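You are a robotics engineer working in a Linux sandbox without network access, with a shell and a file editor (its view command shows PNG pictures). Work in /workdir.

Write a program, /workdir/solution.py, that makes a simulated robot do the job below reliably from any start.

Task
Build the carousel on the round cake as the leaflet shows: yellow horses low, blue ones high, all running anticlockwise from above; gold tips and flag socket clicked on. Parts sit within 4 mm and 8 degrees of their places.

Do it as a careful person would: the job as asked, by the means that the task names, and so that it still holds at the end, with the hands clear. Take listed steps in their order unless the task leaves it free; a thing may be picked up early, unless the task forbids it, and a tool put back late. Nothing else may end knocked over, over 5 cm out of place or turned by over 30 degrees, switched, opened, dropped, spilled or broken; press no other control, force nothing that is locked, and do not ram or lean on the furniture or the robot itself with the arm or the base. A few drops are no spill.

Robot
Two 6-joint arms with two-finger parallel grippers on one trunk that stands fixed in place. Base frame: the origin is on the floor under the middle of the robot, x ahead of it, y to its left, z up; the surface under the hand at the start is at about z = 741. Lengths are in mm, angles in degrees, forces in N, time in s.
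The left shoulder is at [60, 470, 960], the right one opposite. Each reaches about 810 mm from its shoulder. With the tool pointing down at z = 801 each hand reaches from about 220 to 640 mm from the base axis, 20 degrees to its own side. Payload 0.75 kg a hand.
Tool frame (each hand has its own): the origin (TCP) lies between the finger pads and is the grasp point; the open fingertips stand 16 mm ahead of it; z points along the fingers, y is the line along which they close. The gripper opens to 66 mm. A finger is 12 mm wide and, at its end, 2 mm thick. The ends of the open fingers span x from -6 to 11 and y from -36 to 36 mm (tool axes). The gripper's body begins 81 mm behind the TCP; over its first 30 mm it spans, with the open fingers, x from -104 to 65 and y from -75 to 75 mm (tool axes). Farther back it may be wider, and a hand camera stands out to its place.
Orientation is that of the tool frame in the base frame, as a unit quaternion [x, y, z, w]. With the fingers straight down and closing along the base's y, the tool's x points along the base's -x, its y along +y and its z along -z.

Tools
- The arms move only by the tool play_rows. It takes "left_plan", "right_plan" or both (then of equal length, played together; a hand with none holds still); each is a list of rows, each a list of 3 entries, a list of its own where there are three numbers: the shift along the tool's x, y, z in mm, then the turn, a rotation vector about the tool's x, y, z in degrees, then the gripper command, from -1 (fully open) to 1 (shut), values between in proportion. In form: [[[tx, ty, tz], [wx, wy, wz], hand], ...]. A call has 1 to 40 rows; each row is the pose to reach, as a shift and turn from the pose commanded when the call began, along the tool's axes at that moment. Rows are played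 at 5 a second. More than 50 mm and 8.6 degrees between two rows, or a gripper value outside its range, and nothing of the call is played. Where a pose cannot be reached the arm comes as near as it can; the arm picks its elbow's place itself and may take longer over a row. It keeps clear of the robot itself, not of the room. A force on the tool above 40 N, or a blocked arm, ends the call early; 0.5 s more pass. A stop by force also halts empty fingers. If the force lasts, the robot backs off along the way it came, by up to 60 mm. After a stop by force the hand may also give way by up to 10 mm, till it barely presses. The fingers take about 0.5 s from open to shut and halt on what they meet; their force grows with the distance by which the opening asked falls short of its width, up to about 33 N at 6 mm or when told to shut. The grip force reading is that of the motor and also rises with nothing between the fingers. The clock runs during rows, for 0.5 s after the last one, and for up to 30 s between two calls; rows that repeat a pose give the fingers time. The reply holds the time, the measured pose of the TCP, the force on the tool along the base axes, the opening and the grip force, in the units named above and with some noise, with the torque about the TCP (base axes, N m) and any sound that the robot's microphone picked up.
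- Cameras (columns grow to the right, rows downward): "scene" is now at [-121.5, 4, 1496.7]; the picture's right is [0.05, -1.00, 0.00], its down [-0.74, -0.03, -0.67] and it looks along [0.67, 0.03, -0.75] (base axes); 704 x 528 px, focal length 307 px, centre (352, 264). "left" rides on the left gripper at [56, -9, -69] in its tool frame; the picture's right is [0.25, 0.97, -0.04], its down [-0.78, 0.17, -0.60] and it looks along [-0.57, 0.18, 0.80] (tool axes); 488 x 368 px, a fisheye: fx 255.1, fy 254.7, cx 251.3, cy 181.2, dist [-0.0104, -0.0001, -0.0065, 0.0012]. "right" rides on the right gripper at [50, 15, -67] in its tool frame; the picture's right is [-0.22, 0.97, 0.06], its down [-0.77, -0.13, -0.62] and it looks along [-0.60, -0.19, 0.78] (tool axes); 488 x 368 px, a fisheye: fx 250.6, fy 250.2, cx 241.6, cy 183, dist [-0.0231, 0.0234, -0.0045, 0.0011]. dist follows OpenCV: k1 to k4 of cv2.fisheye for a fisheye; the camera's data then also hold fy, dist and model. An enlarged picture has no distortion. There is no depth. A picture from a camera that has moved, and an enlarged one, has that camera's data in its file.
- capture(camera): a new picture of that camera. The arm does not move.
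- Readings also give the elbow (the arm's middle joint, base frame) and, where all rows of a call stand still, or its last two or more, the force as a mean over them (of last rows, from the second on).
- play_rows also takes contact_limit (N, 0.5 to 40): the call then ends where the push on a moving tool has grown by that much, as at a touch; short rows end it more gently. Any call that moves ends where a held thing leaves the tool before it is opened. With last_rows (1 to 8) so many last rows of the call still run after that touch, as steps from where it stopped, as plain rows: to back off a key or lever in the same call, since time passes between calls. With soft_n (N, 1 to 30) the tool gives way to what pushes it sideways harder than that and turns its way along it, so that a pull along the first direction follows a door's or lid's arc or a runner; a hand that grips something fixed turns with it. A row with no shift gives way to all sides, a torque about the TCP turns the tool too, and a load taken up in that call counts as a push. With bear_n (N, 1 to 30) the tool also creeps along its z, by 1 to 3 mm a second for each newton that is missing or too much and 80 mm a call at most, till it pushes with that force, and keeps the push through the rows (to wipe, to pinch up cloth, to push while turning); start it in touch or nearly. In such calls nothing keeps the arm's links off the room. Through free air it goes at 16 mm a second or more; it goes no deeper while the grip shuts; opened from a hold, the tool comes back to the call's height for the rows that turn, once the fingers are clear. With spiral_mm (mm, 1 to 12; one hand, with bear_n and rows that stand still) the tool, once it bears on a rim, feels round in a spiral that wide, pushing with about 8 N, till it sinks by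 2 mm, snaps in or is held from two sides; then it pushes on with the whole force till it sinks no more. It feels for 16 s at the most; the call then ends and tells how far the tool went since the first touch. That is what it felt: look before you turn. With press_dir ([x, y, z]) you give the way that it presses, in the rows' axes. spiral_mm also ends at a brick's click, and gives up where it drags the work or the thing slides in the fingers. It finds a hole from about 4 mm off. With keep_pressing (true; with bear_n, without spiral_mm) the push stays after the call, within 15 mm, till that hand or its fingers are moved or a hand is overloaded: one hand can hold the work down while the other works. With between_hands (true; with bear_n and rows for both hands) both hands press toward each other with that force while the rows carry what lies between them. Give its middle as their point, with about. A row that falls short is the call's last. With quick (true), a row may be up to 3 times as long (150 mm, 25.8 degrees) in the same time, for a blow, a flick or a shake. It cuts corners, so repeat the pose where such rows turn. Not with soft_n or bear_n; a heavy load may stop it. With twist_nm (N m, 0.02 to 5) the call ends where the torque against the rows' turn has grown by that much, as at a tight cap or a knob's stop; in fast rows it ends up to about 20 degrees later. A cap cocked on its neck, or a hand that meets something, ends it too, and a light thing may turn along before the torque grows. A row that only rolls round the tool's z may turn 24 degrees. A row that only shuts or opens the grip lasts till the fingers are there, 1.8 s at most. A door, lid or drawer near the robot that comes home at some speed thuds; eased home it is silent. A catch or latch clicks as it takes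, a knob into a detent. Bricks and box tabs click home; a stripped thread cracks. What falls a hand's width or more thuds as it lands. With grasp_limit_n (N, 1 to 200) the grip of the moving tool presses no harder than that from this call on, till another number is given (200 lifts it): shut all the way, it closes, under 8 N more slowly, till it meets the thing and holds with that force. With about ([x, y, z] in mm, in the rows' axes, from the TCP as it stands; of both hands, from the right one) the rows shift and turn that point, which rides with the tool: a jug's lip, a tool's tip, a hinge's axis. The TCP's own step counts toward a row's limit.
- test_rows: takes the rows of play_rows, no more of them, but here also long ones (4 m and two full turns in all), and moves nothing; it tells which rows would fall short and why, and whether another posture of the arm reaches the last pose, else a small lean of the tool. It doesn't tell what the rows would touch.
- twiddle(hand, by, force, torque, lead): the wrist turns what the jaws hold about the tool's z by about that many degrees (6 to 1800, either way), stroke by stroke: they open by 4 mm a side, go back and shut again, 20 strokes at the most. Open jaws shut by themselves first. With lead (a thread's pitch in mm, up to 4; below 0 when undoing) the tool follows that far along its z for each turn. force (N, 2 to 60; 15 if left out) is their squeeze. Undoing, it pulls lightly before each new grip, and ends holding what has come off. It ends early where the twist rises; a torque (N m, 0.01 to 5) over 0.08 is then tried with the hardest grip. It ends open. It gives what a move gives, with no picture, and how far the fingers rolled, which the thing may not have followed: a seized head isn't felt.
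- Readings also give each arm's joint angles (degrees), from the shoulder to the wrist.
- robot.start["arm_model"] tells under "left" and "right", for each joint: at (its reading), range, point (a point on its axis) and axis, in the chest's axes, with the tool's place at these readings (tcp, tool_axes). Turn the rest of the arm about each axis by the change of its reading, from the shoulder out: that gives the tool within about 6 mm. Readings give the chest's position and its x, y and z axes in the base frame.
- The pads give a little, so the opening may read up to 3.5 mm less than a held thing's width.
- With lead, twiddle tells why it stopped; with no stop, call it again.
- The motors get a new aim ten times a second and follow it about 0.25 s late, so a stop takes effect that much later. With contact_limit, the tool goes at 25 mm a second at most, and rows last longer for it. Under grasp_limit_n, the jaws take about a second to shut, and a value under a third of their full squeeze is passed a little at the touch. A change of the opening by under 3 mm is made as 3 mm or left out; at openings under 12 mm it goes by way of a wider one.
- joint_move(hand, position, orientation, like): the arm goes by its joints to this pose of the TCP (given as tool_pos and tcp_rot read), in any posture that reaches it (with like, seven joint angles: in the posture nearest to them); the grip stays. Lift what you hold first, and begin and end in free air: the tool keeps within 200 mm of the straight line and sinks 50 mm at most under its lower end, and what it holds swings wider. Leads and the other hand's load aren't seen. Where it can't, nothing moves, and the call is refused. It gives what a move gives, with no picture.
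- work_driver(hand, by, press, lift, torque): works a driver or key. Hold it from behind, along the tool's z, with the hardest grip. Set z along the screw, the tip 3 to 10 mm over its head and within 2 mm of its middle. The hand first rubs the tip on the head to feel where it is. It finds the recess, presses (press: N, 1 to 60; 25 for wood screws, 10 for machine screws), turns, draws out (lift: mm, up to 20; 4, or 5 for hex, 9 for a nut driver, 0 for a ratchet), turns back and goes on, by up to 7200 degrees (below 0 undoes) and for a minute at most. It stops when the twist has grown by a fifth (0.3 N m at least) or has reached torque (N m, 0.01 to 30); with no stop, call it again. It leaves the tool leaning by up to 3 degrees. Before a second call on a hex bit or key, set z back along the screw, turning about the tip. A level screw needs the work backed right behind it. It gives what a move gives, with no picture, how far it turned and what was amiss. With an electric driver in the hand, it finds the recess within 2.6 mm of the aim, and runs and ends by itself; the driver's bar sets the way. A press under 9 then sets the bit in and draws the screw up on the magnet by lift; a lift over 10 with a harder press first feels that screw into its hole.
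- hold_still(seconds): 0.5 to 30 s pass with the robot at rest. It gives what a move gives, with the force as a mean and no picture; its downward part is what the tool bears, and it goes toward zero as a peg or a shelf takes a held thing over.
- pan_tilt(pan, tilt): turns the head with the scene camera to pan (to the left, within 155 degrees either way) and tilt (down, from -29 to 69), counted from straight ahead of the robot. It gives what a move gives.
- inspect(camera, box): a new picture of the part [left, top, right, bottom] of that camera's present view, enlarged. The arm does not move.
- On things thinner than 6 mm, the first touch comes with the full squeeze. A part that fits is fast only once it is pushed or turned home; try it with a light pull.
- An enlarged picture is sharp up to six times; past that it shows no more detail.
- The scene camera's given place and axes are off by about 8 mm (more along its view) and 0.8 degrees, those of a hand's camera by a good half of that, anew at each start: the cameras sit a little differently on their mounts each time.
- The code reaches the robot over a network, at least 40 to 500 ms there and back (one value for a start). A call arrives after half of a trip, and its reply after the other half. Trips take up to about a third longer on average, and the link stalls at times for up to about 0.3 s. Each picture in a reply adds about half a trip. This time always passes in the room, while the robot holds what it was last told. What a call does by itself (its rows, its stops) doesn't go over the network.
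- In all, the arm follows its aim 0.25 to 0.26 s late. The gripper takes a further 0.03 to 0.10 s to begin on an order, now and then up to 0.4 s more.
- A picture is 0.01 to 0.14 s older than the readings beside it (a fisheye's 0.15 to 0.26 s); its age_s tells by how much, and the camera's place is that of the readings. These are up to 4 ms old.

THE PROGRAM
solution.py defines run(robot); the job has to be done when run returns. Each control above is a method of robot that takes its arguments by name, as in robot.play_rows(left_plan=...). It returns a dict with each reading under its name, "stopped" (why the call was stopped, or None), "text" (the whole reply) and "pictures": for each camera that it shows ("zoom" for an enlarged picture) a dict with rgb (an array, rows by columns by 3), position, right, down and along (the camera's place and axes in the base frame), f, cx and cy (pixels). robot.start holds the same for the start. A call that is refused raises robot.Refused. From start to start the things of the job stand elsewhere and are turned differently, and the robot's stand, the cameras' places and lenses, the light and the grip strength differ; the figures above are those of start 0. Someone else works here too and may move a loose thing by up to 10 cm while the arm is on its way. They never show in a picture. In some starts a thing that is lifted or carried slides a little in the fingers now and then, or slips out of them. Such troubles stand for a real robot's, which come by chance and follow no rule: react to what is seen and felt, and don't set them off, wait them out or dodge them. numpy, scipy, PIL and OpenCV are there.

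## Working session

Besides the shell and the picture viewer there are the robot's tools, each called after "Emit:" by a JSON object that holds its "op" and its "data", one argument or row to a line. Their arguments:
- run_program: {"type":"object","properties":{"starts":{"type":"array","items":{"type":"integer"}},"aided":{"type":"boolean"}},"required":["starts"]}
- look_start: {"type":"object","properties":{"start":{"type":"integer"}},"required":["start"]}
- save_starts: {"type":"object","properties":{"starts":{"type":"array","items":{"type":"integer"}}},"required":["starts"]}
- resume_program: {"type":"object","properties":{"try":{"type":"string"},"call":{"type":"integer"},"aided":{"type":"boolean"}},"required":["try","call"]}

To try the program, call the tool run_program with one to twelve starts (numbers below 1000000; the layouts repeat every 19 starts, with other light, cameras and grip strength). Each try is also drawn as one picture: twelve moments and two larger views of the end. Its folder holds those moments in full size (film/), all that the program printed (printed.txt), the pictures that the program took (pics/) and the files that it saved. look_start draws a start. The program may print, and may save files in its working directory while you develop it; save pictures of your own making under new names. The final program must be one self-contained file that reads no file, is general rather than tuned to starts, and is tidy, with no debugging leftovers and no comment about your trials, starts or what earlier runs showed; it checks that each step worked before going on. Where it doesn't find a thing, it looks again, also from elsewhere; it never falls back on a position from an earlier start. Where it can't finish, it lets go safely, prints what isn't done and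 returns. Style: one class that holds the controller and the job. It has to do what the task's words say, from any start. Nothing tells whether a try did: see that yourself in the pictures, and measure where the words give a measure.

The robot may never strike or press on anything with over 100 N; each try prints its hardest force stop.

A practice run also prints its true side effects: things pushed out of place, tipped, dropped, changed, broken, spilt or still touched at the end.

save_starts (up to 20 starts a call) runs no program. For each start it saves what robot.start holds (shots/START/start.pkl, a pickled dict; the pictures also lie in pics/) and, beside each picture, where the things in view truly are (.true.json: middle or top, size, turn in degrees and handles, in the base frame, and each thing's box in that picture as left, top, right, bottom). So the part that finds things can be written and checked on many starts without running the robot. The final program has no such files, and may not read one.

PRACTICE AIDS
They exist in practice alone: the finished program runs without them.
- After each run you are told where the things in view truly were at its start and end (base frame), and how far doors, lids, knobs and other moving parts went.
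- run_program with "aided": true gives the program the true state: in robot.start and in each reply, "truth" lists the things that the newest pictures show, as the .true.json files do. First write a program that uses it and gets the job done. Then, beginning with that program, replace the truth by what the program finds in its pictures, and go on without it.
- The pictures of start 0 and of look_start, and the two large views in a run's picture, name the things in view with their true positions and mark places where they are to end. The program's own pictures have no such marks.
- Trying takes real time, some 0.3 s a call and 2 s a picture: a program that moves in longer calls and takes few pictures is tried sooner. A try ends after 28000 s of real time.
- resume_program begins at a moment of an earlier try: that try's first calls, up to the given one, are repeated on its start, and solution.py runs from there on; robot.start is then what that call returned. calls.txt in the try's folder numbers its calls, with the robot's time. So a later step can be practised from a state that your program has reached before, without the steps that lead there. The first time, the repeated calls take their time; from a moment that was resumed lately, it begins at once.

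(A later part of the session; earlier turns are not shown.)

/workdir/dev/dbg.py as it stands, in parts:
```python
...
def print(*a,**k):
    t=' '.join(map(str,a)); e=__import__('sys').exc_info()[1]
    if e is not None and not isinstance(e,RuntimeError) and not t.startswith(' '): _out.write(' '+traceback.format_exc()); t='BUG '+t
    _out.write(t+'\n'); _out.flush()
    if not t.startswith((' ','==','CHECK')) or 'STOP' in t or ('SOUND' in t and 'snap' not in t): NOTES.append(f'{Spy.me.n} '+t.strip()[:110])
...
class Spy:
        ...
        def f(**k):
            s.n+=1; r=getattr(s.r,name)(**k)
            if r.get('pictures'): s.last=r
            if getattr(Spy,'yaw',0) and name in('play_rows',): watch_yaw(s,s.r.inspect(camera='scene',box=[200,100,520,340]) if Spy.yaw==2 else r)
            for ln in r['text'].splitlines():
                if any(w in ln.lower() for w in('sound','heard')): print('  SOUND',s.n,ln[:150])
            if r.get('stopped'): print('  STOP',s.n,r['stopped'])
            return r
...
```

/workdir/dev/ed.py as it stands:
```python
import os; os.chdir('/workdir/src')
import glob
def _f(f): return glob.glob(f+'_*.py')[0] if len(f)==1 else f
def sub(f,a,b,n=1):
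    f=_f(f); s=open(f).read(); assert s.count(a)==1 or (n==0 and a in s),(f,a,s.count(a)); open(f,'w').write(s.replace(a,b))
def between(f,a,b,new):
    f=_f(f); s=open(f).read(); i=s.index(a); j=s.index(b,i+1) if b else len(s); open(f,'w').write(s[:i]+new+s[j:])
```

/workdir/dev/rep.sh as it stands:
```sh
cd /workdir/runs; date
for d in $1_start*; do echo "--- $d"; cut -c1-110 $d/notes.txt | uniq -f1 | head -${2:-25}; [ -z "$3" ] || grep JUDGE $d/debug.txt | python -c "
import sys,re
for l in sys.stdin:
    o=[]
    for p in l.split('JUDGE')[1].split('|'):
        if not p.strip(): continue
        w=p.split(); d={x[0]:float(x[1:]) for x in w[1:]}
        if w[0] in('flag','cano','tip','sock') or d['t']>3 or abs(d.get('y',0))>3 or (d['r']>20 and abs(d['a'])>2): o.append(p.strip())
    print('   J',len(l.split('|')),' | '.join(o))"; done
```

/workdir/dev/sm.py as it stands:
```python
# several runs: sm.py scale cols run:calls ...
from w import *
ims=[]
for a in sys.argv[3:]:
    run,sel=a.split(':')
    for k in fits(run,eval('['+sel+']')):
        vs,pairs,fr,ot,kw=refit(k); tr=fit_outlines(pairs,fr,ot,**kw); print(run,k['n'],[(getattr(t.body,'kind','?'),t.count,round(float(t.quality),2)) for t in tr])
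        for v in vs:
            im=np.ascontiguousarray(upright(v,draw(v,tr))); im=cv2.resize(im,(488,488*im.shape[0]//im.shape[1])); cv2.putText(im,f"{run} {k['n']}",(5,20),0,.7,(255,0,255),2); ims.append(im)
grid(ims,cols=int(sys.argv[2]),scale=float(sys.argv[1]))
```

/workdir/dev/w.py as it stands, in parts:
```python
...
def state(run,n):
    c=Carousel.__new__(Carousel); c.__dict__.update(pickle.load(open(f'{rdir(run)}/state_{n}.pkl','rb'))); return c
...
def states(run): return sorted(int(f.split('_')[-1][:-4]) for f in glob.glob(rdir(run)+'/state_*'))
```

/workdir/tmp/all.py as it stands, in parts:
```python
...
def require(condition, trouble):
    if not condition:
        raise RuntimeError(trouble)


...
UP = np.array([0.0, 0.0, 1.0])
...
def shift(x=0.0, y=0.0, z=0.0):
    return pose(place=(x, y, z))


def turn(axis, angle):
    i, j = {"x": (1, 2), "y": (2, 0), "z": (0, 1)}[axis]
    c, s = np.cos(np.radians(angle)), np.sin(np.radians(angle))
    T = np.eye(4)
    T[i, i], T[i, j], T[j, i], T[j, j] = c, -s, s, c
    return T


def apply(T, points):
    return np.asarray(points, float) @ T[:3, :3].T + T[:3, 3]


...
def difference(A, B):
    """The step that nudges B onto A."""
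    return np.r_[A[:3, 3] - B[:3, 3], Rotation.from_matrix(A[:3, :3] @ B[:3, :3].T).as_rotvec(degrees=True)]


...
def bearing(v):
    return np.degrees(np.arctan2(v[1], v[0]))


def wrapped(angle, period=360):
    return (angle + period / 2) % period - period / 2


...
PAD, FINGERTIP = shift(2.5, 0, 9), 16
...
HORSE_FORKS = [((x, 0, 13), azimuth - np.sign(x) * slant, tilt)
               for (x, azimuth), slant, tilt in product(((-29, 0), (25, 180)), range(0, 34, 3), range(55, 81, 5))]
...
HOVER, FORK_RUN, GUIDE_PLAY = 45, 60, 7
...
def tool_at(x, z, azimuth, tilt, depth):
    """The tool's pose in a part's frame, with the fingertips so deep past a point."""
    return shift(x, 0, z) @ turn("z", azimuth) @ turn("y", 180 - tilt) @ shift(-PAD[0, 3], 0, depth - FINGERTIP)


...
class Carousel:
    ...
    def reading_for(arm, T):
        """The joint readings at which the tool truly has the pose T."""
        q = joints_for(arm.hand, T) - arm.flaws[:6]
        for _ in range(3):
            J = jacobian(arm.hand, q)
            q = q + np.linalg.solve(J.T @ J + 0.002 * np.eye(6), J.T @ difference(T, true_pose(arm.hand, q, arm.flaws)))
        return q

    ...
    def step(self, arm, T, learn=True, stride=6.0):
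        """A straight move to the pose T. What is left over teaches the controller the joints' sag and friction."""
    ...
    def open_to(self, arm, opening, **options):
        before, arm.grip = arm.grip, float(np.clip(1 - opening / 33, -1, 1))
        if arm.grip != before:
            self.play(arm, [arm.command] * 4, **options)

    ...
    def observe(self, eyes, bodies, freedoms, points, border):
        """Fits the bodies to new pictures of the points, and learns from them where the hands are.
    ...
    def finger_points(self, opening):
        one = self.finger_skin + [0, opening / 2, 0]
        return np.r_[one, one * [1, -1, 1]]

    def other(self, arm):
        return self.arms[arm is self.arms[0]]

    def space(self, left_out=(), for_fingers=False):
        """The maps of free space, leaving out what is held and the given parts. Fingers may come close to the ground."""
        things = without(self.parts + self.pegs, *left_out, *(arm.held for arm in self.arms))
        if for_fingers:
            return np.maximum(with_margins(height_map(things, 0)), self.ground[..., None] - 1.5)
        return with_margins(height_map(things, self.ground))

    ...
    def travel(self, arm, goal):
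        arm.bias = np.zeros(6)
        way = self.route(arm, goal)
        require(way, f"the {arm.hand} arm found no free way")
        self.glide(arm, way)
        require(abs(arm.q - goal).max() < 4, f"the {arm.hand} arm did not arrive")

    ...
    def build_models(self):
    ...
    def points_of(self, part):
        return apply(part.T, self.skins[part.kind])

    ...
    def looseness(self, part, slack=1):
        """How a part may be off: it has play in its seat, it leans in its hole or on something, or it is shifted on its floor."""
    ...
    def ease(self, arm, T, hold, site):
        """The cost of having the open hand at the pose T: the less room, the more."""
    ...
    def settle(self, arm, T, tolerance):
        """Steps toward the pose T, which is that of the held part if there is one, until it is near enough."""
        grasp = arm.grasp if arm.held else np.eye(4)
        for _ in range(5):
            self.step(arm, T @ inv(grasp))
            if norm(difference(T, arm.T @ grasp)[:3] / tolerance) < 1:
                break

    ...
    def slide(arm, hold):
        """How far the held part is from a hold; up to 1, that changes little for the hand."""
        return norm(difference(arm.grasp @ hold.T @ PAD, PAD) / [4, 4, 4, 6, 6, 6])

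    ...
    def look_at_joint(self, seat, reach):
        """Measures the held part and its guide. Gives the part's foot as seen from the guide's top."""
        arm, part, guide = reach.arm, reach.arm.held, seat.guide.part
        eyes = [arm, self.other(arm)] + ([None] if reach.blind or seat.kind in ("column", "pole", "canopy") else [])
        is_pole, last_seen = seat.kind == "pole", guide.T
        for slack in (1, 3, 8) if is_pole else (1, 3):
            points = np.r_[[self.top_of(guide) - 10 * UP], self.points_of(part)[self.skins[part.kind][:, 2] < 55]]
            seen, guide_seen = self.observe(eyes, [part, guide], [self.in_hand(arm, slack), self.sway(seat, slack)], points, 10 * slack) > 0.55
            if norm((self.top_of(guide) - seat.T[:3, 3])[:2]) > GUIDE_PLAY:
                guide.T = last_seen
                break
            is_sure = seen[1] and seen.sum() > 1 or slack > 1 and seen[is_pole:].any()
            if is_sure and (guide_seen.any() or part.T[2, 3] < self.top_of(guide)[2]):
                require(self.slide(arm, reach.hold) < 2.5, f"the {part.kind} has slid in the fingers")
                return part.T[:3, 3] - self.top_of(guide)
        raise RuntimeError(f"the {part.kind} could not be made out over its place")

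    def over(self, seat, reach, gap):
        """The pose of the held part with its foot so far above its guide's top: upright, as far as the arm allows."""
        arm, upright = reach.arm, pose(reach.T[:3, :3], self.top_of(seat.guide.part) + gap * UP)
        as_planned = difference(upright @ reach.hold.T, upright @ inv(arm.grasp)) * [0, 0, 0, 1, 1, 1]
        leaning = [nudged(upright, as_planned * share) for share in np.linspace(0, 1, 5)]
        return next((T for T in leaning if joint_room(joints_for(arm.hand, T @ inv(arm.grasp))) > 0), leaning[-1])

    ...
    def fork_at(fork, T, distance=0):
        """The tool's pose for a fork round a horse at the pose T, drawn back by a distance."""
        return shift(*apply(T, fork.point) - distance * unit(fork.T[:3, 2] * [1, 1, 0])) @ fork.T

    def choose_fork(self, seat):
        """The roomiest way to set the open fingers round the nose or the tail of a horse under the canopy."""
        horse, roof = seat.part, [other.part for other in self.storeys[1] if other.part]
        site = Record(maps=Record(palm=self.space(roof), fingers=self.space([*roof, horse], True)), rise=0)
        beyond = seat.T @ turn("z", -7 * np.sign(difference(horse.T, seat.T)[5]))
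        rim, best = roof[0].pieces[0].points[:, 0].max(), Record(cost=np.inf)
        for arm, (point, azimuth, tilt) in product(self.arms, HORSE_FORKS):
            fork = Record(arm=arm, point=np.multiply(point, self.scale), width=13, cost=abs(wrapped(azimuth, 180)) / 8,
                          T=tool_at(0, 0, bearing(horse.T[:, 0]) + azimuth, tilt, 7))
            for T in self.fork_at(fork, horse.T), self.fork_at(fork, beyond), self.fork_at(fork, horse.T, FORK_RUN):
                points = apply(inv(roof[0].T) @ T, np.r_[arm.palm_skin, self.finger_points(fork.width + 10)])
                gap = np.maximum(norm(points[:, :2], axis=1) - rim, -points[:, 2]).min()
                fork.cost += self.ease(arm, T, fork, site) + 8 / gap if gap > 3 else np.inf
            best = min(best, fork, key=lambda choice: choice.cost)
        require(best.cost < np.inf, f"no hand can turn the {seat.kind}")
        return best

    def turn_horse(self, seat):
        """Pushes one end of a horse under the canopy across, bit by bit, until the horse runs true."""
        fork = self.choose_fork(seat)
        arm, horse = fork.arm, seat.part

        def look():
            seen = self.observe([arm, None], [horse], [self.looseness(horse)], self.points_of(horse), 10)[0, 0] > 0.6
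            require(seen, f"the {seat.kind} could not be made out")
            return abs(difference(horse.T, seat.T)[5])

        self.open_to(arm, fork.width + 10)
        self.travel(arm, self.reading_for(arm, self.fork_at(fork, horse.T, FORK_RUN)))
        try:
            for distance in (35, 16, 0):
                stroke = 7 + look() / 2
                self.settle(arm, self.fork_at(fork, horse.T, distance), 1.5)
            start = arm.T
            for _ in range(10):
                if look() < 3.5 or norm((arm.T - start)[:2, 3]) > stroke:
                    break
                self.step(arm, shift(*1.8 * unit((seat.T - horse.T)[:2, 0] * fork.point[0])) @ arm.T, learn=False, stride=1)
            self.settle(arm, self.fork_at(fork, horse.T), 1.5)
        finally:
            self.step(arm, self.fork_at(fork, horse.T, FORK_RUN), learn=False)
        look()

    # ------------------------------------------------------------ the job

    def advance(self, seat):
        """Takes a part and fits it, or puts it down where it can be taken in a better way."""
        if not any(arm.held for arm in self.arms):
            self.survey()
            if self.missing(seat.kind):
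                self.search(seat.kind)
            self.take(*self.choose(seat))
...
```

```bash
cd /workdir/dev; sh rep.sh 043 40 1
```

```text
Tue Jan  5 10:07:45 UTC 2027
--- 043_start81
113 SLIDE column -13 2
244 SLIDE pole -9 1
397 SLIDE tall spacer 14 3
437 SLIDE short spacer 10 2
501 SLIDE yellow horse -13 3
551 SLIDE yellow horse 18 4
569 yellow horse: the yellow horse has slid in the fingers
647 SLIDE blue horse -17 3
664 blue horse: the blue horse has slid in the fingers
771 SLIDE tip 18 1
812 SLIDE tip 9 3
859 SLIDE tip -19 2
927 SLIDE tip -11 3
931 lose tip [ 415. -256.  771.] look_at_part
931 spot tip [ 422. -308.  778.] up 0.0 like 0.81 q 0.89 merit 1.25
931 tip: the tip is not where it was seen
939 lose tip [ 421. -311.  778.] look_at_part
939 spot tip [ 420. -307.  771.] up 1.0 like 0.77 q 0.89 merit 1.26
939 tip: the tip is not where it was seen
984 SLIDE socket -19 0
1062 SLIDE flag -11 5
1078 flag: the flag has slid in the fingers
1087 SOUND 1087 heard: thud, thud
1087 STOP 1087 stopped in row 16 (right hand): the held thing left the tool; the commanded pose is now the mea
1087 lose flag [ 453. -389.  829.] play
1088 flag: the flag slipped out of the fingers
1095 spot flag [ 461. -398.  773.] up 0.0 like 0.88 q 1.00 merit 1.38
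1138 SLIDE flag -9 3
1181 The carousel is built.
1182 DONE 20 2270.5
   J 15 cano r1 a17 z148 t0 y1 | flag r4 a-39 z214 t4 y0
--- 043_start82
113 SLIDE column 9 0
251 SLIDE pole 16 5
270 pole: the pole has slid in the fingers
325 SLIDE pole -13 0
368 SLIDE tall spacer -18 3
434 SLIDE short spacer 16 1
459 SOUND 459 heard: thud
604 SLIDE yellow horse -10 2
664 SLIDE blue horse -10 3
749 SLIDE blue horse -12 4
884 SLIDE tip -11 1
927 SLIDE tip -16 1
966 SLIDE tip -17 1
1061 SLIDE flag -17 5
1108 BAD blue horse [ 0.6 -0.9  0.8 -0.6 -0.3  8.3] [0.9 0.8 1. ]
1143 turned blue horse [ 0.1  0.8 -1.  -0.1  0.7 -1.1] [[1.   0.88]] ([534.0, -88.0, 862.0], 0, 25.0, [839.0, 
1157 BAD blue horse [-0.4 -0.9  0.1  0.8  1.4 -5.6] [0.9 0.7 0.9]
1176 turned blue horse [-0.   1.  -0.8 -0.2  0.4 -7. ] [[1.   0.93]] ([534.0, -88.0, 862.0], 0, 20.0, [839.0, 
1225 turned blue horse [ 0.5  1.2  0.1  0.4  0.1 -7.5] [[1.   0.85]] ([535.0, -88.0, 862.0], 0, 19.0, [839.0, 
1275 turned blue horse [  1.3   1.2   0.4   0.3   0.  -12. ] [[1. 0.]] ([536.0, -88.0, 862.0], 0, 15.0, [839.0
1289 BAD blue horse [  0.9   1.5   1.3  -0.1  -0.7 -10.9] [1. 1. 0.]
1336 turned blue horse [  1.1   0.8   0.    0.2   0.2 -22.7] [[0.99 0.  ]] ([535.0, -88.0, 862.0], 0, 4.0, [83
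1340 blue horse: no hand can turn the blue horse
1341 Not done: a blue horse sits badly.
1342 DONE 20 2278.9
   J 15 hors r64 a1 z70 t0 y6 | hors r63 a1 z90 t0 y-22 | cano r1 a19 z150 t0 y0 | flag r4 a37 z216 t5 y1
--- 043_start84
113 SLIDE column -17 1
131 column: the column has slid in the fingers
181 SLIDE pole -13 1
223 pole: the pole stuck on its way down
226 UNSEEN 226 4.6 [ -0.3   0.1   0.8   0.2 -13.   -0. ] [0.]
231 cake 1 [0.8 2.6 0.  0.  0.  1.3]
233 cake 13 [-7.3  7.6  0.   0.   0.   0.3]
265 SLIDE pole -13 4
363 SLIDE pole -15 3
381 pole: the pole has slid in the fingers
417 SLIDE pole 16 5
457 SLIDE tall spacer 15 1
603 SLIDE tall spacer 9 4
680 cake 6 [ 0.1 -0.3  0.   0.   0.  -0.2]
682 cake 9 [0.3 0.8 0.  0.  0.  0.5]
684 SLIDE yellow horse -9 3
811 SLIDE blue horse 10 2
865 SLIDE canopy 8 1
912 SLIDE tip 8 1
1089 SLIDE socket 12 3
1129 SLIDE flag -19 3
1146 flag: the flag has slid in the fingers
1218 The carousel is built.
1219 DONE 20 2184.1
   J 15 cano r0 a-43 z143 t0 y-2 | flag r4 a33 z207 t5 y0
--- 043_start87
113 SLIDE column -18 4
155 SLIDE pole 14 6
190 pole: the pole has slid in the fingers
261 SLIDE pole 10 2
359 SLIDE pole 10 5
428 SLIDE tall spacer 10 3
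552 SLIDE tall spacer -8 1
597 SLIDE yellow horse -14 4
632 SLIDE yellow horse -11 1
731 SLIDE blue horse 17 6
748 blue horse: the blue horse has slid in the fingers
848 SLIDE tip 16 3
968 SLIDE tip -11 1
1073 SLIDE flag -8 2
1114 BAD blue horse [-0.8 -0.7  0.8 -0.3 -0.9 -8.4] [0.9 0.7 0. ]
1157 turned blue horse [-0.2 -1.   0.3  0.3  0.2 -1.9] [[0.98 0.  ]] ([462.0, -128.0, 870.0], 0, 31.0, [848.0,
1171 The carousel is built.
1172 DONE 20 2278.4
   J 15 cano r1 a-33 z145 t0 y-1 | flag r3 a39 z208 t5 y1
--- 043_start89
151 SLIDE pole 16 1
193 SLIDE pole -7 5
240 SLIDE pole -13 2
280 SLIDE pole -13 4
298 pole: the pole has slid in the fingers
404 SLIDE tall spacer -12 4
444 SLIDE tall spacer 7 2
484 SLIDE short spacer -11 3
521 SLIDE yellow horse 17 6
716 SLIDE canopy 11 3
821 SLIDE tip 9 3
982 SLIDE flag 9 3
1037 BAD blue horse [-0.6  0.2  0.8 -0.4 -0.1 15.6] [0.8 1.  0. ]
1081 turned blue horse [ 0.3  0.4 -0.1  0.1  0.3  1.7] [[0.98 0.84]] ([466.0, 54.0, 868.0], 0, 162.0, [845.0, 
1094 The carousel is built.
1095 DONE 20 2136.7
   J 15 cano r1 a-25 z152 t0 y-2 | flag r4 a-25 z220 t5 y1
--- 043_start91
160 SLIDE pole -9 4
255 SLIDE pole -17 5
277 pole: the pole has slid in the fingers
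365 SLIDE pole -18 3
518 SLIDE short spacer -9 3
629 SLIDE tall spacer 8 3
749 SLIDE blue horse -9 1
974 SLIDE tip 10 3
1081 SLIDE tip 9 2
1118 SLIDE socket 16 3
1134 socket: the socket has slid in the fingers
1213 BAD blue horse [ -0.4   0.6   0.4  -0.4  -0.9 -13.7] [1.  0.8 0. ]
1261 turned blue horse [  0.3   0.4   0.4   0.2   0.1 -12.6] [[0.96 0.  ]] ([612.0, -47.0, 877.0], 0, 24.0, [8
1306 turned blue horse [ 1.1 -0.1  0.7  0.2  0.  -2.6] [[0.95 0.  ]] ([613.0, -48.0, 877.0], 0, 35.0, [854.0, 
1319 The carousel is built.
1320 DONE 20 2372.5
   J 15 cano r1 a8 z151 t0 y2 | flag r4 a-37 z219 t5 y3
```

```bash
cd /workdir/runs; grep -h -E 'BAD|turned' 04[012]_*/notes.txt | cut -c1-100; grep -A100 'CHECKPOINT flag' 043_start82/debug.txt | grep -v 'rev \(tip\|sock\|flag\|can\)' | cut -c1-150 | head -40; grep -B8 -A6 'stuck' 043_start84/debug.txt | cut -c1-170; cat ../dev/hy.py ../dev/pl.py
```

```text
1159 BAD blue horse [  0.7  -0.1   0.5  -0.7  -0.5 -11.7] [0.9 0.8 0. ]
1209 turned blue horse [ 1.4 -0.2  1.1  0.2 -0.1 -0.9] [[1.  0.6]] ([536.0, -89.0, 862.0], 0, 26.0, 
1179 BAD yellow horse [-1.   0.3  0.6  0.5  0.5 -6.8] [0.9 1.  0. ]
991 BAD blue horse [-0.6 -0.9  1.6 -1.2 -1.1 -6.1] [0.9 0.8 0. ]
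1013 turned blue horse [-0.3 -0.4  0.6 -0.1  0.1 -2.4] [[0.95 0.  ]] ([491.0, 92.0, 859.0], 0, 141.0
973 BAD tip [ 0.6 -0.8  5.   2.2 -1.4 -0. ] [1.  0.9 0.9]
1063 BAD blue horse [ 0.   0.6  0.5  0.1 -0.2 -5.6] [0.9 1.  1. ]
1100 turned blue horse [ 0.9 -0.4 -0.4  0.1  0.  -2.5] [[0.96 1.  ]] ([478.0, 25.0, 862.0], 0, -156.
971 BAD blue horse [-0.1 -0.6  0.4 -0.   0.5  9.1] [0.9 0.8 1. ]
1018 turned blue horse [ 0.6  1.1 -0.4 -0.1 -0.1  5.3] [[0.98 1.  ]] ([456.0, -43.0, 864.0], 0, 19.0
1031 BAD blue horse [-0.   1.   0.2 -0.1 -0.2  5.6] [0.  0.9 1. ]
1046 BAD yellow horse [-0.  -0.5  0.4 -0.1 -0.6 -6.6] [0.8 0.9 0. ]
1080 turned yellow horse [ 0.3 -1.  -0.9 -0.1  0.2 -0.1] [[0.98 0.  ]] ([446.0, 19.0, 850.0], 0, 60.
CHECKPOINT flag 1093 1915.4
  rev yellow horse [ 0.1 -0.8  0.6 -0.  -0.1  1. ] [0.8 0.9 0. ]
  rev yellow horse [ 0.3 -0.7  0.6 -0.4 -0.1  4.9] [0.9 0.9 1. ]
BAD blue horse [ 0.6 -0.9  0.8 -0.6 -0.3  8.3] [0.9 0.8 1. ]
  rev blue horse [-0.4 -0.   0.7 -0.2 -0.2  2.4] [0.9 1.  1. ]
CHECKPOINT canopy 1108 1956.5
turned blue horse [ 0.1  0.8 -1.  -0.1  0.7 -1.1] [[1.   0.88]] ([534.0, -88.0, 862.0], 0, 25.0, [839.0, 885.0])
CHECKPOINT blue horse 1143 1997.4
  rev yellow horse [ 0.4 -0.7  0.6  0.1 -0.3  1.1] [0.8 0.8 0. ]
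  rev yellow horse [ 0.6 -0.8  0.6 -0.3 -0.3  5. ] [0.9 0.9 1. ]
BAD blue horse [-0.4 -0.9  0.1  0.8  1.4 -5.6] [0.9 0.7 0.9]
  rev blue horse [-0.2 -0.1  0.6 -0.1 -0.2  2.5] [1. 1. 1.]
CHECKPOINT canopy 1157 2037.7
turned blue horse [-0.   1.  -0.8 -0.2  0.4 -7. ] [[1.   0.93]] ([534.0, -88.0, 862.0], 0, 20.0, [839.0, 885.0])
turned blue horse [ 0.5  1.2  0.1  0.4  0.1 -7.5] [[1.   0.85]] ([535.0, -88.0, 862.0], 0, 19.0, [839.0, 885.0])
turned blue horse [  1.3   1.2   0.4   0.3   0.  -12. ] [[1. 0.]] ([536.0, -88.0, 862.0], 0, 15.0, [839.0, 885.0])
CHECKPOINT blue horse 1275 2178.7
  rev yellow horse [ 0.2 -1.   0.4 -0.2  0.8  0.9] [0.9 0.  0. ]
  rev yellow horse [ 0.4 -0.7  0.7 -0.1 -0.2  5.4] [0.9 1.  1. ]
BAD blue horse [  0.9   1.5   1.3  -0.1  -0.7 -10.9] [1. 1. 0.]
  rev blue horse [-0.2 -0.2  0.7 -0.4 -0.3  2.4] [1. 1. 1.]
CHECKPOINT canopy 1289 2218.5
turned blue horse [  1.1   0.8   0.    0.2   0.2 -22.7] [[0.99 0.  ]] ([535.0, -88.0, 862.0], 0, 4.0, [839.0, 885.0])
blue horse: no hand can turn the blue horse
blue horse: no hand can turn the blue horse
CHECKPOINT blue horse 1341 2278.9
Not done: a blue horse sits badly.
 JUDGE colu r1 a-26 z92 t0 | pole r64 a2 z73 t1 | spac r65 a1 z41 t0 | hors r64 a1 z70 t0 y6 | pole r63 a1 z73 t1 | spac r64 a0 z50 t0 | hors r63 a1 z
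DONE 20 2278.9
== 181 pole left cost 1.8 tilt 44 at [663. 343. 737.] cpu 3.9
SLIDE pole -13 1
  p 184 [663.3 342.8 736.6] [-0.2 -0.1  0.1 -0.   0.   0. ] [1.]
  p 188 [663.8 342.7 736.6] [-0.5 -0.1  0.  -0.   0.1  0. ] [1.]
  j 202 [ 20.3 -26.7  16.3] [-8.5  9.5] [1. 1. 1. 0. 1. 1.] [ -0.7   0.    0.5   0.1 -12.9   0.1] g0.0
  j 210 [ 0.3 -1.2  4.5] [-4.7  5.4] [0. 1. 1. 0. 1. 1.] [ -0.6   0.1   0.8   0.2 -12.9  -0.1] g0.2
  j 217 [0.  0.  4.5] [-4.6  5.3] [0. 1. 1. 0. 1. 1.] [ -0.6   0.1   1.    0.2 -12.9  -0.1] g0.1
  j 221 [ 0.2 -0.1 -3.9] [-4.8  5.3] [0. 1. 1. 0. 1. 1.] [ -0.3   0.1   0.8   0.2 -13.   -0. ] g0.0
pole: the pole stuck on its way down
UNSEEN 226 4.6 [ -0.3   0.1   0.8   0.2 -13.   -0. ] [0.]
cake 1 [0.8 2.6 0.  0.  0.  1.3]
cake 13 [-7.3  7.6  0.   0.   0.   0.3]
 took 234 4.6 [ -0.6   0.    1.1   0.  -13.8   0. ] [0.97]
  j 239 [ 2.9 -2.8 16.8] [-1.8  0.2] [1. 1. 1. 0. 1. 0.] [ -0.4  -0.    0.7   0.  -15.9   0. ] g0.2
  j 247 [-0.6 -0.7  4.3] [-0.4  0.2] [1. 1. 1. 0. 1. 0.] [ -0.2  -0.    1.    0.  -15.9   0.1] g0.2
# horse yaws: own estimate and truth at placement, estimates at the reviews, truth at the end
import sys,re,glob
for d in sorted(sum([glob.glob(f'/workdir/runs/{p}_start*') for p in sys.argv[1:]],[])):
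    L=open(d+'/debug.txt').read().splitlines(); kind=None; ends=[]; revs=[]; J=''
    for l in L:
        if l.startswith('=='): kind=l
        if l.startswith('  end') and 'horse' in kind: v=re.findall(r'-?\d+\.\d*',l); ends.append((float(v[5]),float(v[11]) if len(v)>11 else None))
        if re.match('(  rev|BAD) .* horse',l): revs.append(float(re.findall(r'-?\d+\.\d*',l)[5]))
        if 'JUDGE' in l: J=re.findall(r'hors[^|]* y(-?\d+)',l)
    print(d[14:],[e[0] for e in ends],[e[1] and round(e[1]%90) for e in ends],revs[:4],revs[-4:],' '.join(J))
from w import *
L=load(sys.argv[1]); a,b=int(sys.argv[2]),int(sys.argv[3])
for t,k in L:
    if t=='play' and a<=k['n']<=b: print(k['n'],k['h'][0],k['by'],tool_pose(k['h'],k['q'])[:3,3].round(1),(k['q']-k['cmd'][-1]-sag(k['h'],k['q'])).round(1),k['w'],k['F'], *( [k['q'].round()] if len(sys.argv)>4 else []))
```

```bash
cd /workdir/dev; ls ../runs/043_start82/fit_1[1-3]* | sed 's/.*fit_//;s/.pkl//' | tr '\n' ' '; python pl.py 043_start82 1112 1150;  python pl.py 043_start82 1292 1336; python sm.py 0.75 4 043_start82:1116,1126,1143,1298,1306,1310,1322,1334 | cut -c1-150
```

```text
1104 1114 1120 1123 1126 1129 1132 1135 1138 1143 1153 1163 1166 1169 1172 1176 1184 1187 1190 1193 1196 1199 1202 1205 1208 1211 1214 1217 1220 1225 1233 1236 1239 1242 1245 1248 1251 1254 1257 1260 1263 1266 1269 1275 1285 1295 1298 1301 1304 1307 1310 1313 1316 1319 1322 1325 1328 1331 1336 1112 r glide [ 486.1 -174.7  864. ] [-0.4 -0.4 -0.7 -0.1  0.4  0.1] 23.2 [1.9, 0.7, 1.6]
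1115 r step [ 501.3 -154.5  865.4] [-0.2 -0.9  0.3  0.1  0.  -0.4] 23.2 [-7.8, -4.9, 3.0]
1116 r step [ 500.8 -153.9  864. ] [ 0.4 -0.6 -0.5  0.1  0.3 -0.1] 23.2 [0.3, 0.6, 3.6]
1117 r step [ 501.6 -155.3  864.5] [ 0.2  0.7 -0.6 -0.3  0.7  0. ] 23.2 [5.4, 4.1, -6.6]
1118 r step [ 501.3 -155.3  863.5] [-0.3 -0.1 -0.5  0.   0.4  0.1] 23.2 [2.4, 0.8, -1.0]
1121 r step [ 511.6 -140.5  863. ] [-0.4 -0.7  0.3  0.   0.3 -0.2] 23.2 [-6.3, -4.1, 2.9]
1124 r step [ 520.3 -126.9  863.7] [-0.3 -0.8  0.3 -0.2  0.1 -0.1] 23.2 [-7.9, -5.9, 2.1]
1127 r step [ 519.3 -125.7  863.5] [-0.5  0.  -0.1 -0.6  0.3  0.6] 23.2 [-0.7, -0.8, -2.2]
1130 r step [ 518.4 -123.8  864. ] [-0.3 -0.  -0.1  0.   0.4  0.4] 23.2 [1.9, 0.4, -1.8]
1133 r step [ 517.9 -123.3  863.5] [-0.5 -0.  -0.1 -0.4  0.1  0.5] 23.2 [-1.2, -2.3, -0.5]
1136 r step [ 517.4 -122.2  863.6] [-0.4 -0.1 -0.  -0.2  0.4  0.3] 23.2 [-1.0, -1.4, -0.8]
1139 r step [ 517.4 -122.   864.5] [-0.4 -0.4 -0.7 -0.4  0.2  0.3] 23.2 [4.6, 1.7, 1.1]
1140 r step [ 517.2 -122.6  862.8] [-0.4 -0.5 -0.4 -0.6  0.   0.3] 23.2 [0.6, -1.5, 1.1]
1141 r step [ 483.1 -171.8  864.2] [ 0.4  0.5 -0.5  0.1 -0.   0.2] 23.2 [7.3, 3.8, -6.9]
1145 r glide [ 243.2 -469.4 1118.5] [ 0.5  0.3  0.3  0.   0.1 -0.3] 23.2 [-0.3, 0.6, -5.8]
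1148 l glide [453.9 106.9 932. ] [ 0.4 -0.5  0.3  0.1  0.1 -0.6] 65.7 [-6.8, 5.7, 2.2]
1149 r open_to [ 243.9 -469.4 1117.4] [ 0.2 -0.1 -0.5 -0.  -0.1 -0.1] 65.9 [4.2, 1.4, 5.2]
1150 r glide [ 382.7 -123.6  939.2] [-0.1 -0.7 -0.6  0.5  0.3 -0.6] 65.9 [0.7, 1.1, 5.0]
1293 r glide [ 475.2 -160.1  862.8] [-0.3 -0.7 -0.7 -0.   0.1  0.3] 23.1 [2.9, -0.1, 3.5]
1296 r step [ 491.5 -141.9  861.7] [-0.3 -0.8  0.3 -0.2  0.2 -0.3] 23.1 [-6.2, -4.1, 2.9]
1299 r step [ 504.5 -129.3  861.6] [-0.4 -0.9  0.4  0.2  0.1 -0.5] 23.1 [-6.9, -4.5, 3.7]
1302 r step [ 514.5 -116.8  861.2] [-0.4 -0.7  0.5  0.1  0.7 -0.4] 23.2 [-7.3, -6.2, 3.4]
1305 r step [ 515.  -117.8  860.5] [ 0.4  0.6 -0.7  0.4 -0.2 -0.2] 23.1 [8.2, 6.7, -6.3]
1308 r step [ 514.7 -118.1  860.3] [ 0.5  0.6 -0.6  0.5 -0.1 -0.5] 23.1 [6.9, 6.7, -6.8]
1311 r step [ 514.4 -118.1  860.3] [ 0.5  0.6 -0.6  0.5 -0.  -0.5] 23.1 [6.6, 6.6, -5.2]
1314 r step [ 514.4 -118.1  860.2] [ 0.5  0.6 -0.7  0.4 -0.1 -0.5] 23.1 [7.3, 6.2, -6.0]
1317 r step [ 514.2 -119.5  859.3] [ 0.4  0.6 -0.5  0.4 -0.1 -0.5] 23.1 [7.6, 6.2, -5.5]
1320 r step [ 514.6 -120.9  859. ] [ 0.4  0.6 -0.6  0.2  0.  -0.5] 23.1 [6.4, 6.2, -6.5]
1323 r step [ 515.1 -122.   859.1] [ 0.4  0.5 -0.6  0.1 -0.  -0.4] 23.2 [7.1, 6.1, -5.6]
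1326 r step [ 515.4 -122.6  859.1] [ 0.4  0.6 -0.7  0.2 -0.1 -0.4] 23.2 [7.3, 6.0, -5.1]
1329 r step [ 515.4 -122.6  859.1] [ 0.5  0.5 -0.6  0.4 -0.1 -0.5] 23.2 [6.1, 5.5, -6.0]
1332 r step [ 515.5 -122.7  859.1] [ 0.5  0.5 -0.6  0.4 -0.1 -0.5] 23.2 [6.0, 6.1, -6.0]
1333 r step [ 515.7 -115.2  862.3] [-0.3  0.7  0.1 -0.1 -0.1  0.4] 23.1 [-0.3, -2.4, -5.0]
1334 r step [ 475.  -159.6  862.5] [ 0.4  0.6 -0.8 -0.  -0.2  0.6] 23.1 [7.1, 4.6, -6.0]
043_start82 1126 [('blue horse', 94, 0.97), ('blue horse', 4, 0.0)]
043_start82 1143 [('blue horse', 138, 1.0), ('blue horse', 20, 0.88)]
043_start82 1298 [('blue horse', 122, 0.99), ('blue horse', 7, 0.0)]
043_start82 1310 [('blue horse', 121, 0.93), ('blue horse', 0, 0.0)]
043_start82 1322 [('blue horse', 116, 0.98), ('blue horse', 0, 0.0)]
```

```bash
cd /workdir/dev; python sm.py 0.8 4 043_start82:1126,1143,1295,1301,1304,1322,1331,1336 | cut -c1-150; python - <<'F'
import re
F
```

```text
043_start82 1126 [('blue horse', 94, 0.97), ('blue horse', 4, 0.0)]
043_start82 1143 [('blue horse', 138, 1.0), ('blue horse', 20, 0.88)]
043_start82 1295 [('blue horse', 144, 0.98), ('blue horse', 5, 0.0)]
043_start82 1301 [('blue horse', 114, 0.99), ('blue horse', 7, 0.0)]
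043_start82 1304 [('blue horse', 112, 0.96), ('blue horse', 0, 0.0)]
043_start82 1322 [('blue horse', 116, 0.98), ('blue horse', 0, 0.0)]
043_start82 1331 [('blue horse', 110, 0.97), ('blue horse', 0, 0.0)]
043_start82 1336 [('blue horse', 152, 0.99), ('blue horse', 0, 0.0)]
```

View /workdir/tmp/a.png

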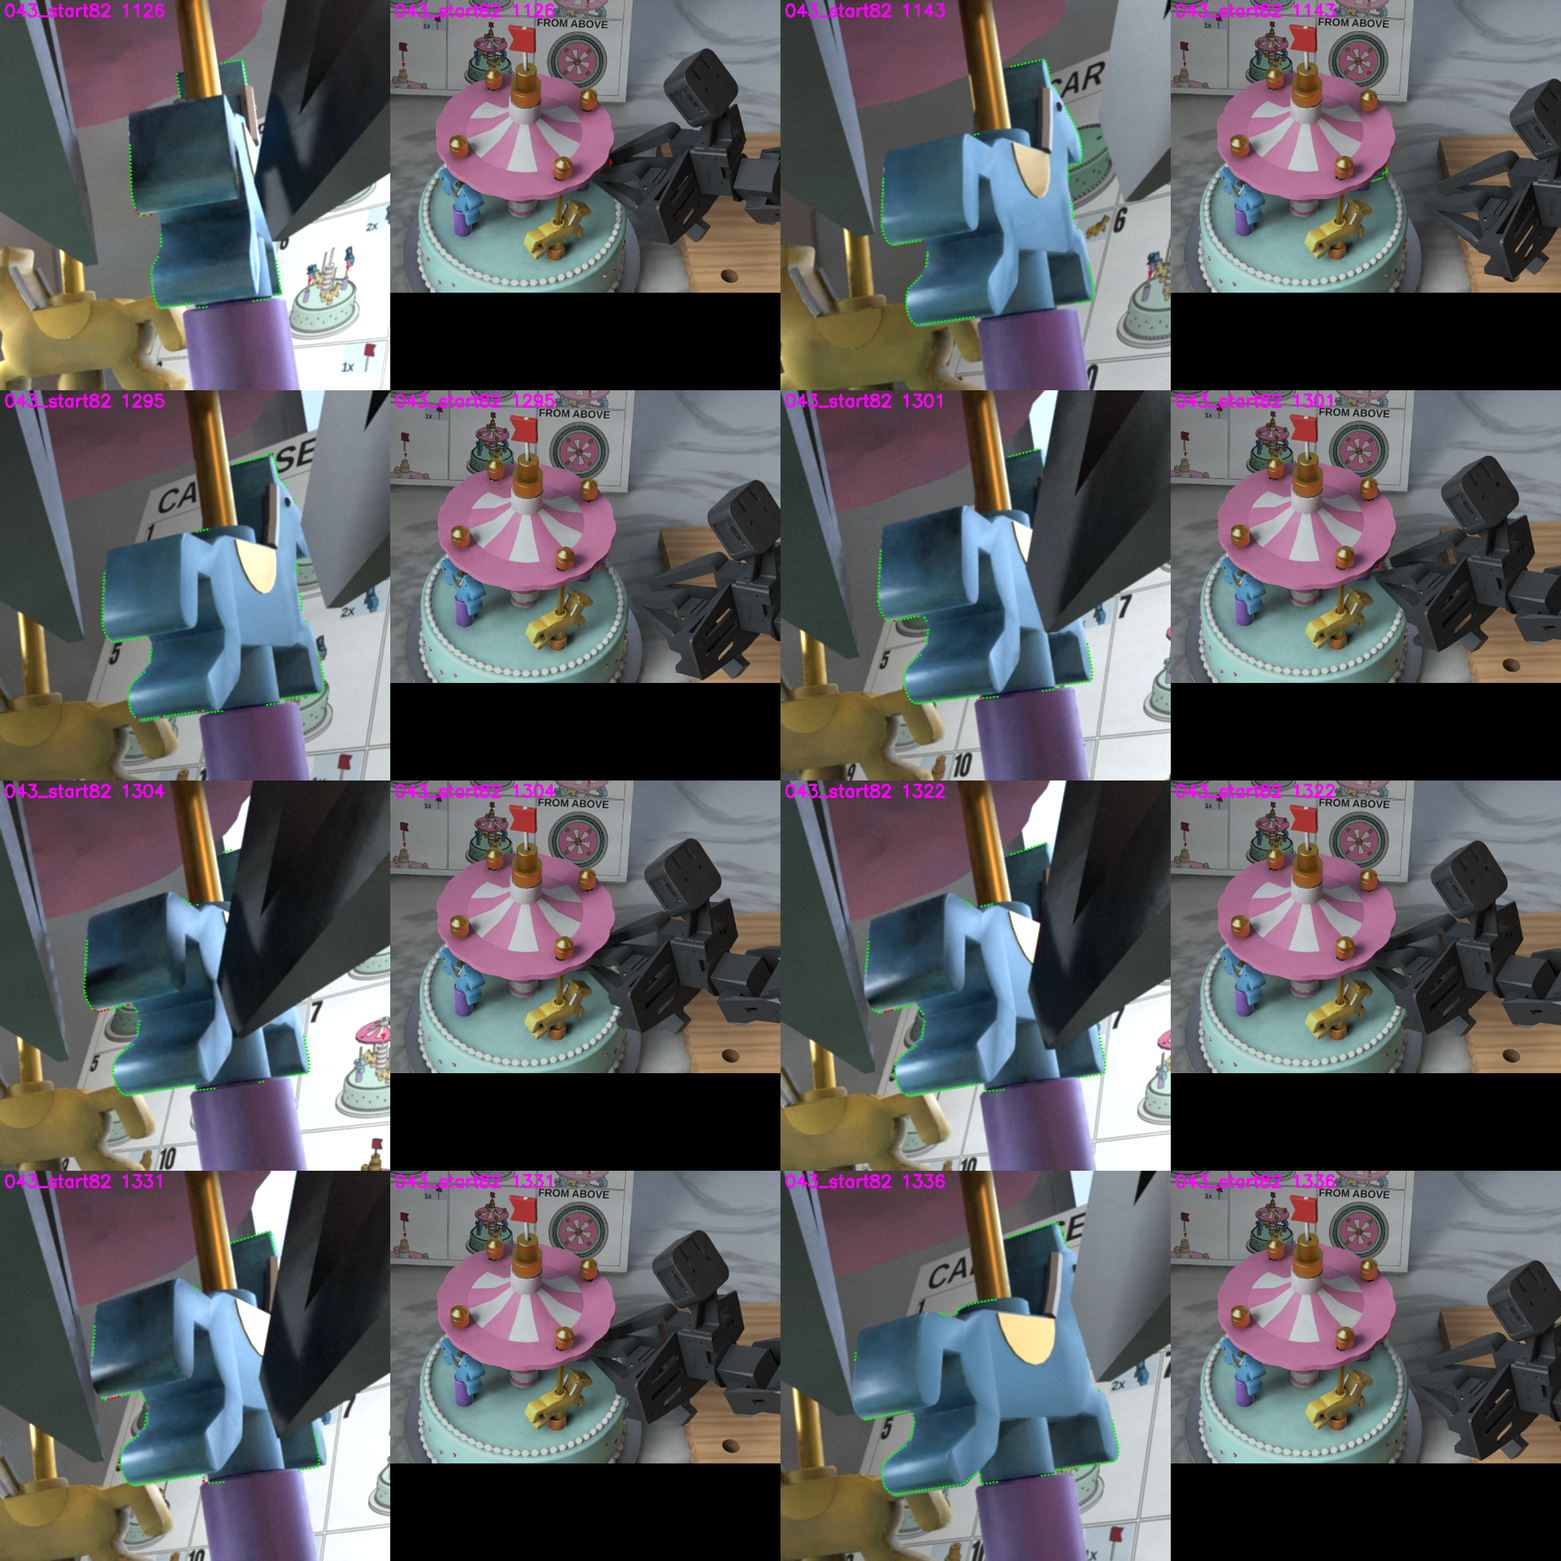

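```bash
cd /workdir/dev; cat > k38.py <<'F'
from w import *
runs={}
for d in sorted(glob.glob('/workdir/runs/0[34]*_start*')):
    run=d.split('/')[-1]
    if len(states(run))>20 and run!='040_start63': runs[int(run.split('start')[1])%19]=run
for s in sorted(runs)[int(sys.argv[1])::2]:
    c=state(runs[s],states(runs[s])[-1]); c.storeys=c.seats[:13],c.seats[13:]; c.build_models(); o=[]
    if not all(x.part for x in c.seats): continue
    for seat in c.seats[9:13]:
        for e in (-20,-9,9,20):
            seat.part.T=seat.T@turn('z',e)
            try: f=c.choose_fork(seat); o.append('%s%.0f'%(f.arm.hand[0],f.cost))
            except RuntimeError: o.append('XX')
        o.append('|')
    print(s,c.cake.T[:2,3].round(),*o,flush=True)
F
python k38.py 0 > ../tmp/o0.txt 2>&1 & python k38.py 1 > ../tmp/o1.txt 2>&1; wait; cat ../tmp/o[01].txt
cat > e1.py <<'F'
from ed import *
between('q','    def choose_fork','    # ------------------------------------------------------------ the job','''    def choose_fork(self, seat):
        """The roomiest way to set the open fingers round the nose or the tail of a horse under the canopy.

        The finger that is to push comes nearer to the horse than the other."""
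        horse, roof = seat.part, [other.part for other in self.storeys[1] if other.part]
        site = Record(maps=Record(palm=self.space(roof), fingers=self.space([*roof, horse], True)), rise=0)
        sense = np.sign(difference(seat.T, horse.T)[5])
        rim, best = roof[0].pieces[0].points[:, 0].max(), Record(cost=np.inf)
        for arm, (point, azimuth, tilt) in product(self.arms, HORSE_FORKS):
            fork = Record(arm=arm, point=np.multiply(point, self.scale), sense=sense, cost=abs(wrapped(azimuth, 180)) / 8,
                          T=tool_at(0, 0, bearing(horse.T[:, 0]) + azimuth, tilt, 7))
            _, across, along = apply(inv(self.fork_at(fork, horse.T)), self.points_of(horse)).T
            low, high = np.percentile(across[along < FINGERTIP + 2], (0, 100))
            fork.T, fork.width = fork.T @ shift(y=(low + high) / 2 - 2 * sense), high - low + 2
            for T, distance in (horse.T, 0), (seat.T @ turn("z", 8 * sense), 0), (horse.T, FORK_RUN):
                tool = self.fork_at(fork, T, distance)
                points = apply(inv(roof[0].T) @ tool, np.r_[arm.palm_skin, self.finger_points(fork.width + 10)])
                gap = np.maximum(norm(points[:, :2], axis=1) - rim, -points[:, 2]).min()
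                fork.cost += self.ease(arm, tool, fork, site) + 8 / gap if gap > 3 else np.inf
            best = min(best, fork, key=lambda choice: choice.cost)
        require(best.cost < np.inf, f"no hand can turn the {seat.kind}")
        return best

    def turn_horse(self, seat):
        """Pushes one end of a horse under the canopy across, bit by bit, until the horse runs true."""
        fork = self.choose_fork(seat)
        arm, horse = fork.arm, seat.part

        def still_to_turn():
            seen = self.observe([arm, None], [horse], [self.looseness(horse)], self.points_of(horse), 10)[0, 0] > 0.6
            require(seen, f"the {seat.kind} could not be made out")
            return difference(seat.T, horse.T)[5] * fork.sense

        self.open_to(arm, fork.width + 10)
        self.travel(arm, self.reading_for(arm, self.fork_at(fork, horse.T, FORK_RUN)))
        try:
            for distance in (35, 16, 0):
                angle = still_to_turn()
                if angle < 4:
                    return
                self.settle(arm, self.fork_at(fork, horse.T, distance), 1.5)
            start = arm.T
            for push in np.arange(2, 9 + angle / 2, 1.2):
                if still_to_turn() < 2.5:
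                    break
                self.step(arm, start @ shift(y=-push * fork.sense), learn=False, stride=1)
            self.step(arm, self.fork_at(fork, horse.T), learn=False, stride=1.5)
        finally:
            self.step(arm, self.fork_at(fork, horse.T, FORK_RUN), learn=False, stride=4)
        still_to_turn()

''')
sub('q','''                require(self.slide(arm, reach.hold) < 2.5, f"the {part.kind} has slid in the fingers")
''','''                can_be_righted = self.over(seat, reach, 0)[2, 2] > np.cos(np.radians(2))
                require(self.slide(arm, reach.hold) < (2.5 if can_be_righted else 1), f"the {part.kind} has slid in the fingers")
''')
F
python e1.py; cd /workdir/dev; echo; python k38.py 0 > ../tmp/o0.txt 2>&1 & python k38.py 1 > ../tmp/o1.txt 2>&1; wait; cat ../tmp/o[01].txt; python - <<'F'
from w import *
# sense check: push direction against the motion of the point for a positive turn
for p,az,t in (HORSE_FORKS[0],HORSE_FORKS[-1]):
    T=tool_at(0,0,az,t,7); print(p,az,-T[:3,1],np.cross(UP,p))
F
```

```text
0 [490.  93.] l6 l8 l10 XX | r8 r9 l9 l7 | XX r11 r9 r7 | l7 l8 l9 l8 |
2 [394.  46.] XX r10 r8 r6 | XX l9 l7 l6 | r8 r10 l11 l9 | l10 l11 l18 l20 |
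4 [482. -24.] l7 l8 l10 XX | r7 r8 l8 l7 | XX r12 r10 r8 | r7 r7 r10 l9 |
6 [512. -37.] l8 l9 l11 XX | r6 r7 l9 l7 | XX r13 r10 r8 | r7 r7 r10 l11 |
8 [510.   3.] l7 l8 l10 XX | r8 r10 l8 l6 | r16 r11 r8 r7 | r7 r8 l10 l8 |
10 [503.  55.] l6 l8 l10 XX | r8 r9 l8 l7 | r16 r11 r8 r7 | l7 r8 l9 l8 |
12 [425.  44.] l6 l8 l10 XX | r6 r8 l10 l9 | r16 r11 r9 r10 | l7 l7 l10 l8 |
14 [456.   3.] l6 l8 l10 XX | r7 r8 l8 l7 | XX r13 r10 r8 | r7 r7 r10 l8 |
16 [443.  20.] l7 l8 l11 XX | r7 r8 r10 l9 | r15 r10 r8 r8 | l7 l7 l10 l10 |
18 [483. -70.] XX r10 r7 r6 | r8 r10 l8 l6 | r9 r10 r7 r6 | l9 l10 l12 l14 |
1 [459. -52.] XX r10 r8 r6 | r7 r9 l8 l7 | r8 r10 l8 r7 | l9 l10 l13 l19 |
3 [437.  11.] r6 r8 l8 l6 | l7 l8 l10 XX | XX r11 r9 r7 | r7 r7 l8 l7 |
5 [460.  75.] XX r12 r9 r8 | r8 r10 l8 l6 | r12 l10 l7 l7 | l10 l12 l14 l17 |
7 [457.  43.] XX r10 r8 r6 | r7 r8 l8 l6 | r9 l10 l8 l6 | l8 l10 l12 XX |
9 [446.  84.] XX r16 r13 XX | r9 r11 l9 l7 | r16 l10 l7 r6 | l12 l11 l12 l14 |
11 [431. -73.] l7 l8 l10 XX | r6 r7 l8 l6 | XX r13 r10 r8 | r7 r8 l10 l9 |
13 [442.  -9.] XX r10 r7 r6 | r8 l10 l7 l6 | r10 r9 r7 r6 | l10 l9 l11 l14 |
15 [569.   3.] l7 l8 l10 XX | r8 r10 l8 l6 | XX r10 r8 r7 | r7 r8 r10 l10 |
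17 [384.  38.] l6 l7 l10 XX | r7 r8 r11 l10 | r15 r11 r8 r8 | l8 l10 l9 l8 |

0 [490.  93.] l7 l8 l10 XX | r8 r10 l9 l8 | XX r11 r9 r8 | l7 l8 l9 l8 |
2 [394.  46.] XX r10 r8 r7 | l12 l9 l8 l6 | r8 r10 l10 l9 | l10 l12 l18 l21 |
4 [482. -24.] l7 l9 l10 XX | r7 r8 l9 l7 | XX r12 r10 r8 | r7 r8 r10 l10 |
6 [512. -37.] l8 l10 l11 XX | r7 r8 l9 l7 | XX r12 r10 r8 | r7 r8 r10 l11 |
8 [510.   3.] l7 l8 l10 XX | r8 r10 l8 l7 | r15 r11 r9 r7 | r7 r8 l10 l8 |
10 [503.  55.] l6 l8 l10 XX | r8 r9 l8 l7 | r16 r10 r8 r7 | l7 r8 l9 l8 |
12 [425.  44.] l7 l8 l10 XX | r7 r8 l10 l9 | r14 r11 r10 r10 | l7 l8 l10 l9 |
14 [456.   3.] l7 l8 l10 XX | r7 r8 l9 l7 | XX r13 r10 r8 | r7 r8 r10 l8 |
16 [443.  20.] l8 l9 l11 XX | r7 r9 l10 l9 | r15 r10 r9 r9 | l7 l8 l10 l11 |
18 [483. -70.] XX r9 r8 r6 | r8 r10 l8 l7 | r9 r9 r8 r6 | l9 l10 l11 l14 |
1 [459. -52.] XX r10 r8 r7 | r8 r9 l9 l7 | r8 r10 r8 r7 | l9 l10 l13 l20 |
3 [437.  11.] r7 r8 l8 l6 | l7 l8 l10 XX | r18 r11 r9 r8 | r6 r8 l8 l7 |
5 [460.  75.] XX r11 r10 r9 | r8 r10 l8 l7 | r13 l9 l8 l7 | l11 l12 l14 l17 |
7 [457.  43.] XX r10 r8 r7 | r7 r8 l8 l6 | r9 l10 l8 l7 | l8 l10 l12 XX |
9 [446.  84.] XX r16 XX XX | r9 r11 l10 l8 | l14 l10 r8 r7 | l13 l11 l12 l15 |
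11 [431. -73.] l7 l9 l10 XX | r7 r8 l8 l7 | XX r13 r10 r9 | r7 r8 l10 l9 |
13 [442.  -9.] XX r10 r8 r6 | r8 l9 l8 l7 | r10 r9 r8 r6 | l11 l10 l11 l14 |
15 [569.   3.] l7 l9 l10 XX | r9 r10 l8 l7 | r13 r10 r8 r7 | r7 r8 r10 l11 |
17 [384.  38.] l7 l8 l10 XX | r8 r9 r11 l10 | r14 r10 r9 r8 | l8 l10 l9 l8 |
(-29, 0, 13) 0 [-0. -1. -0.] [  0. -29.   0.]
(25, 0, 13) 147 [ 0.54  0.84 -0.  ] [ 0. 25.  0.]
```

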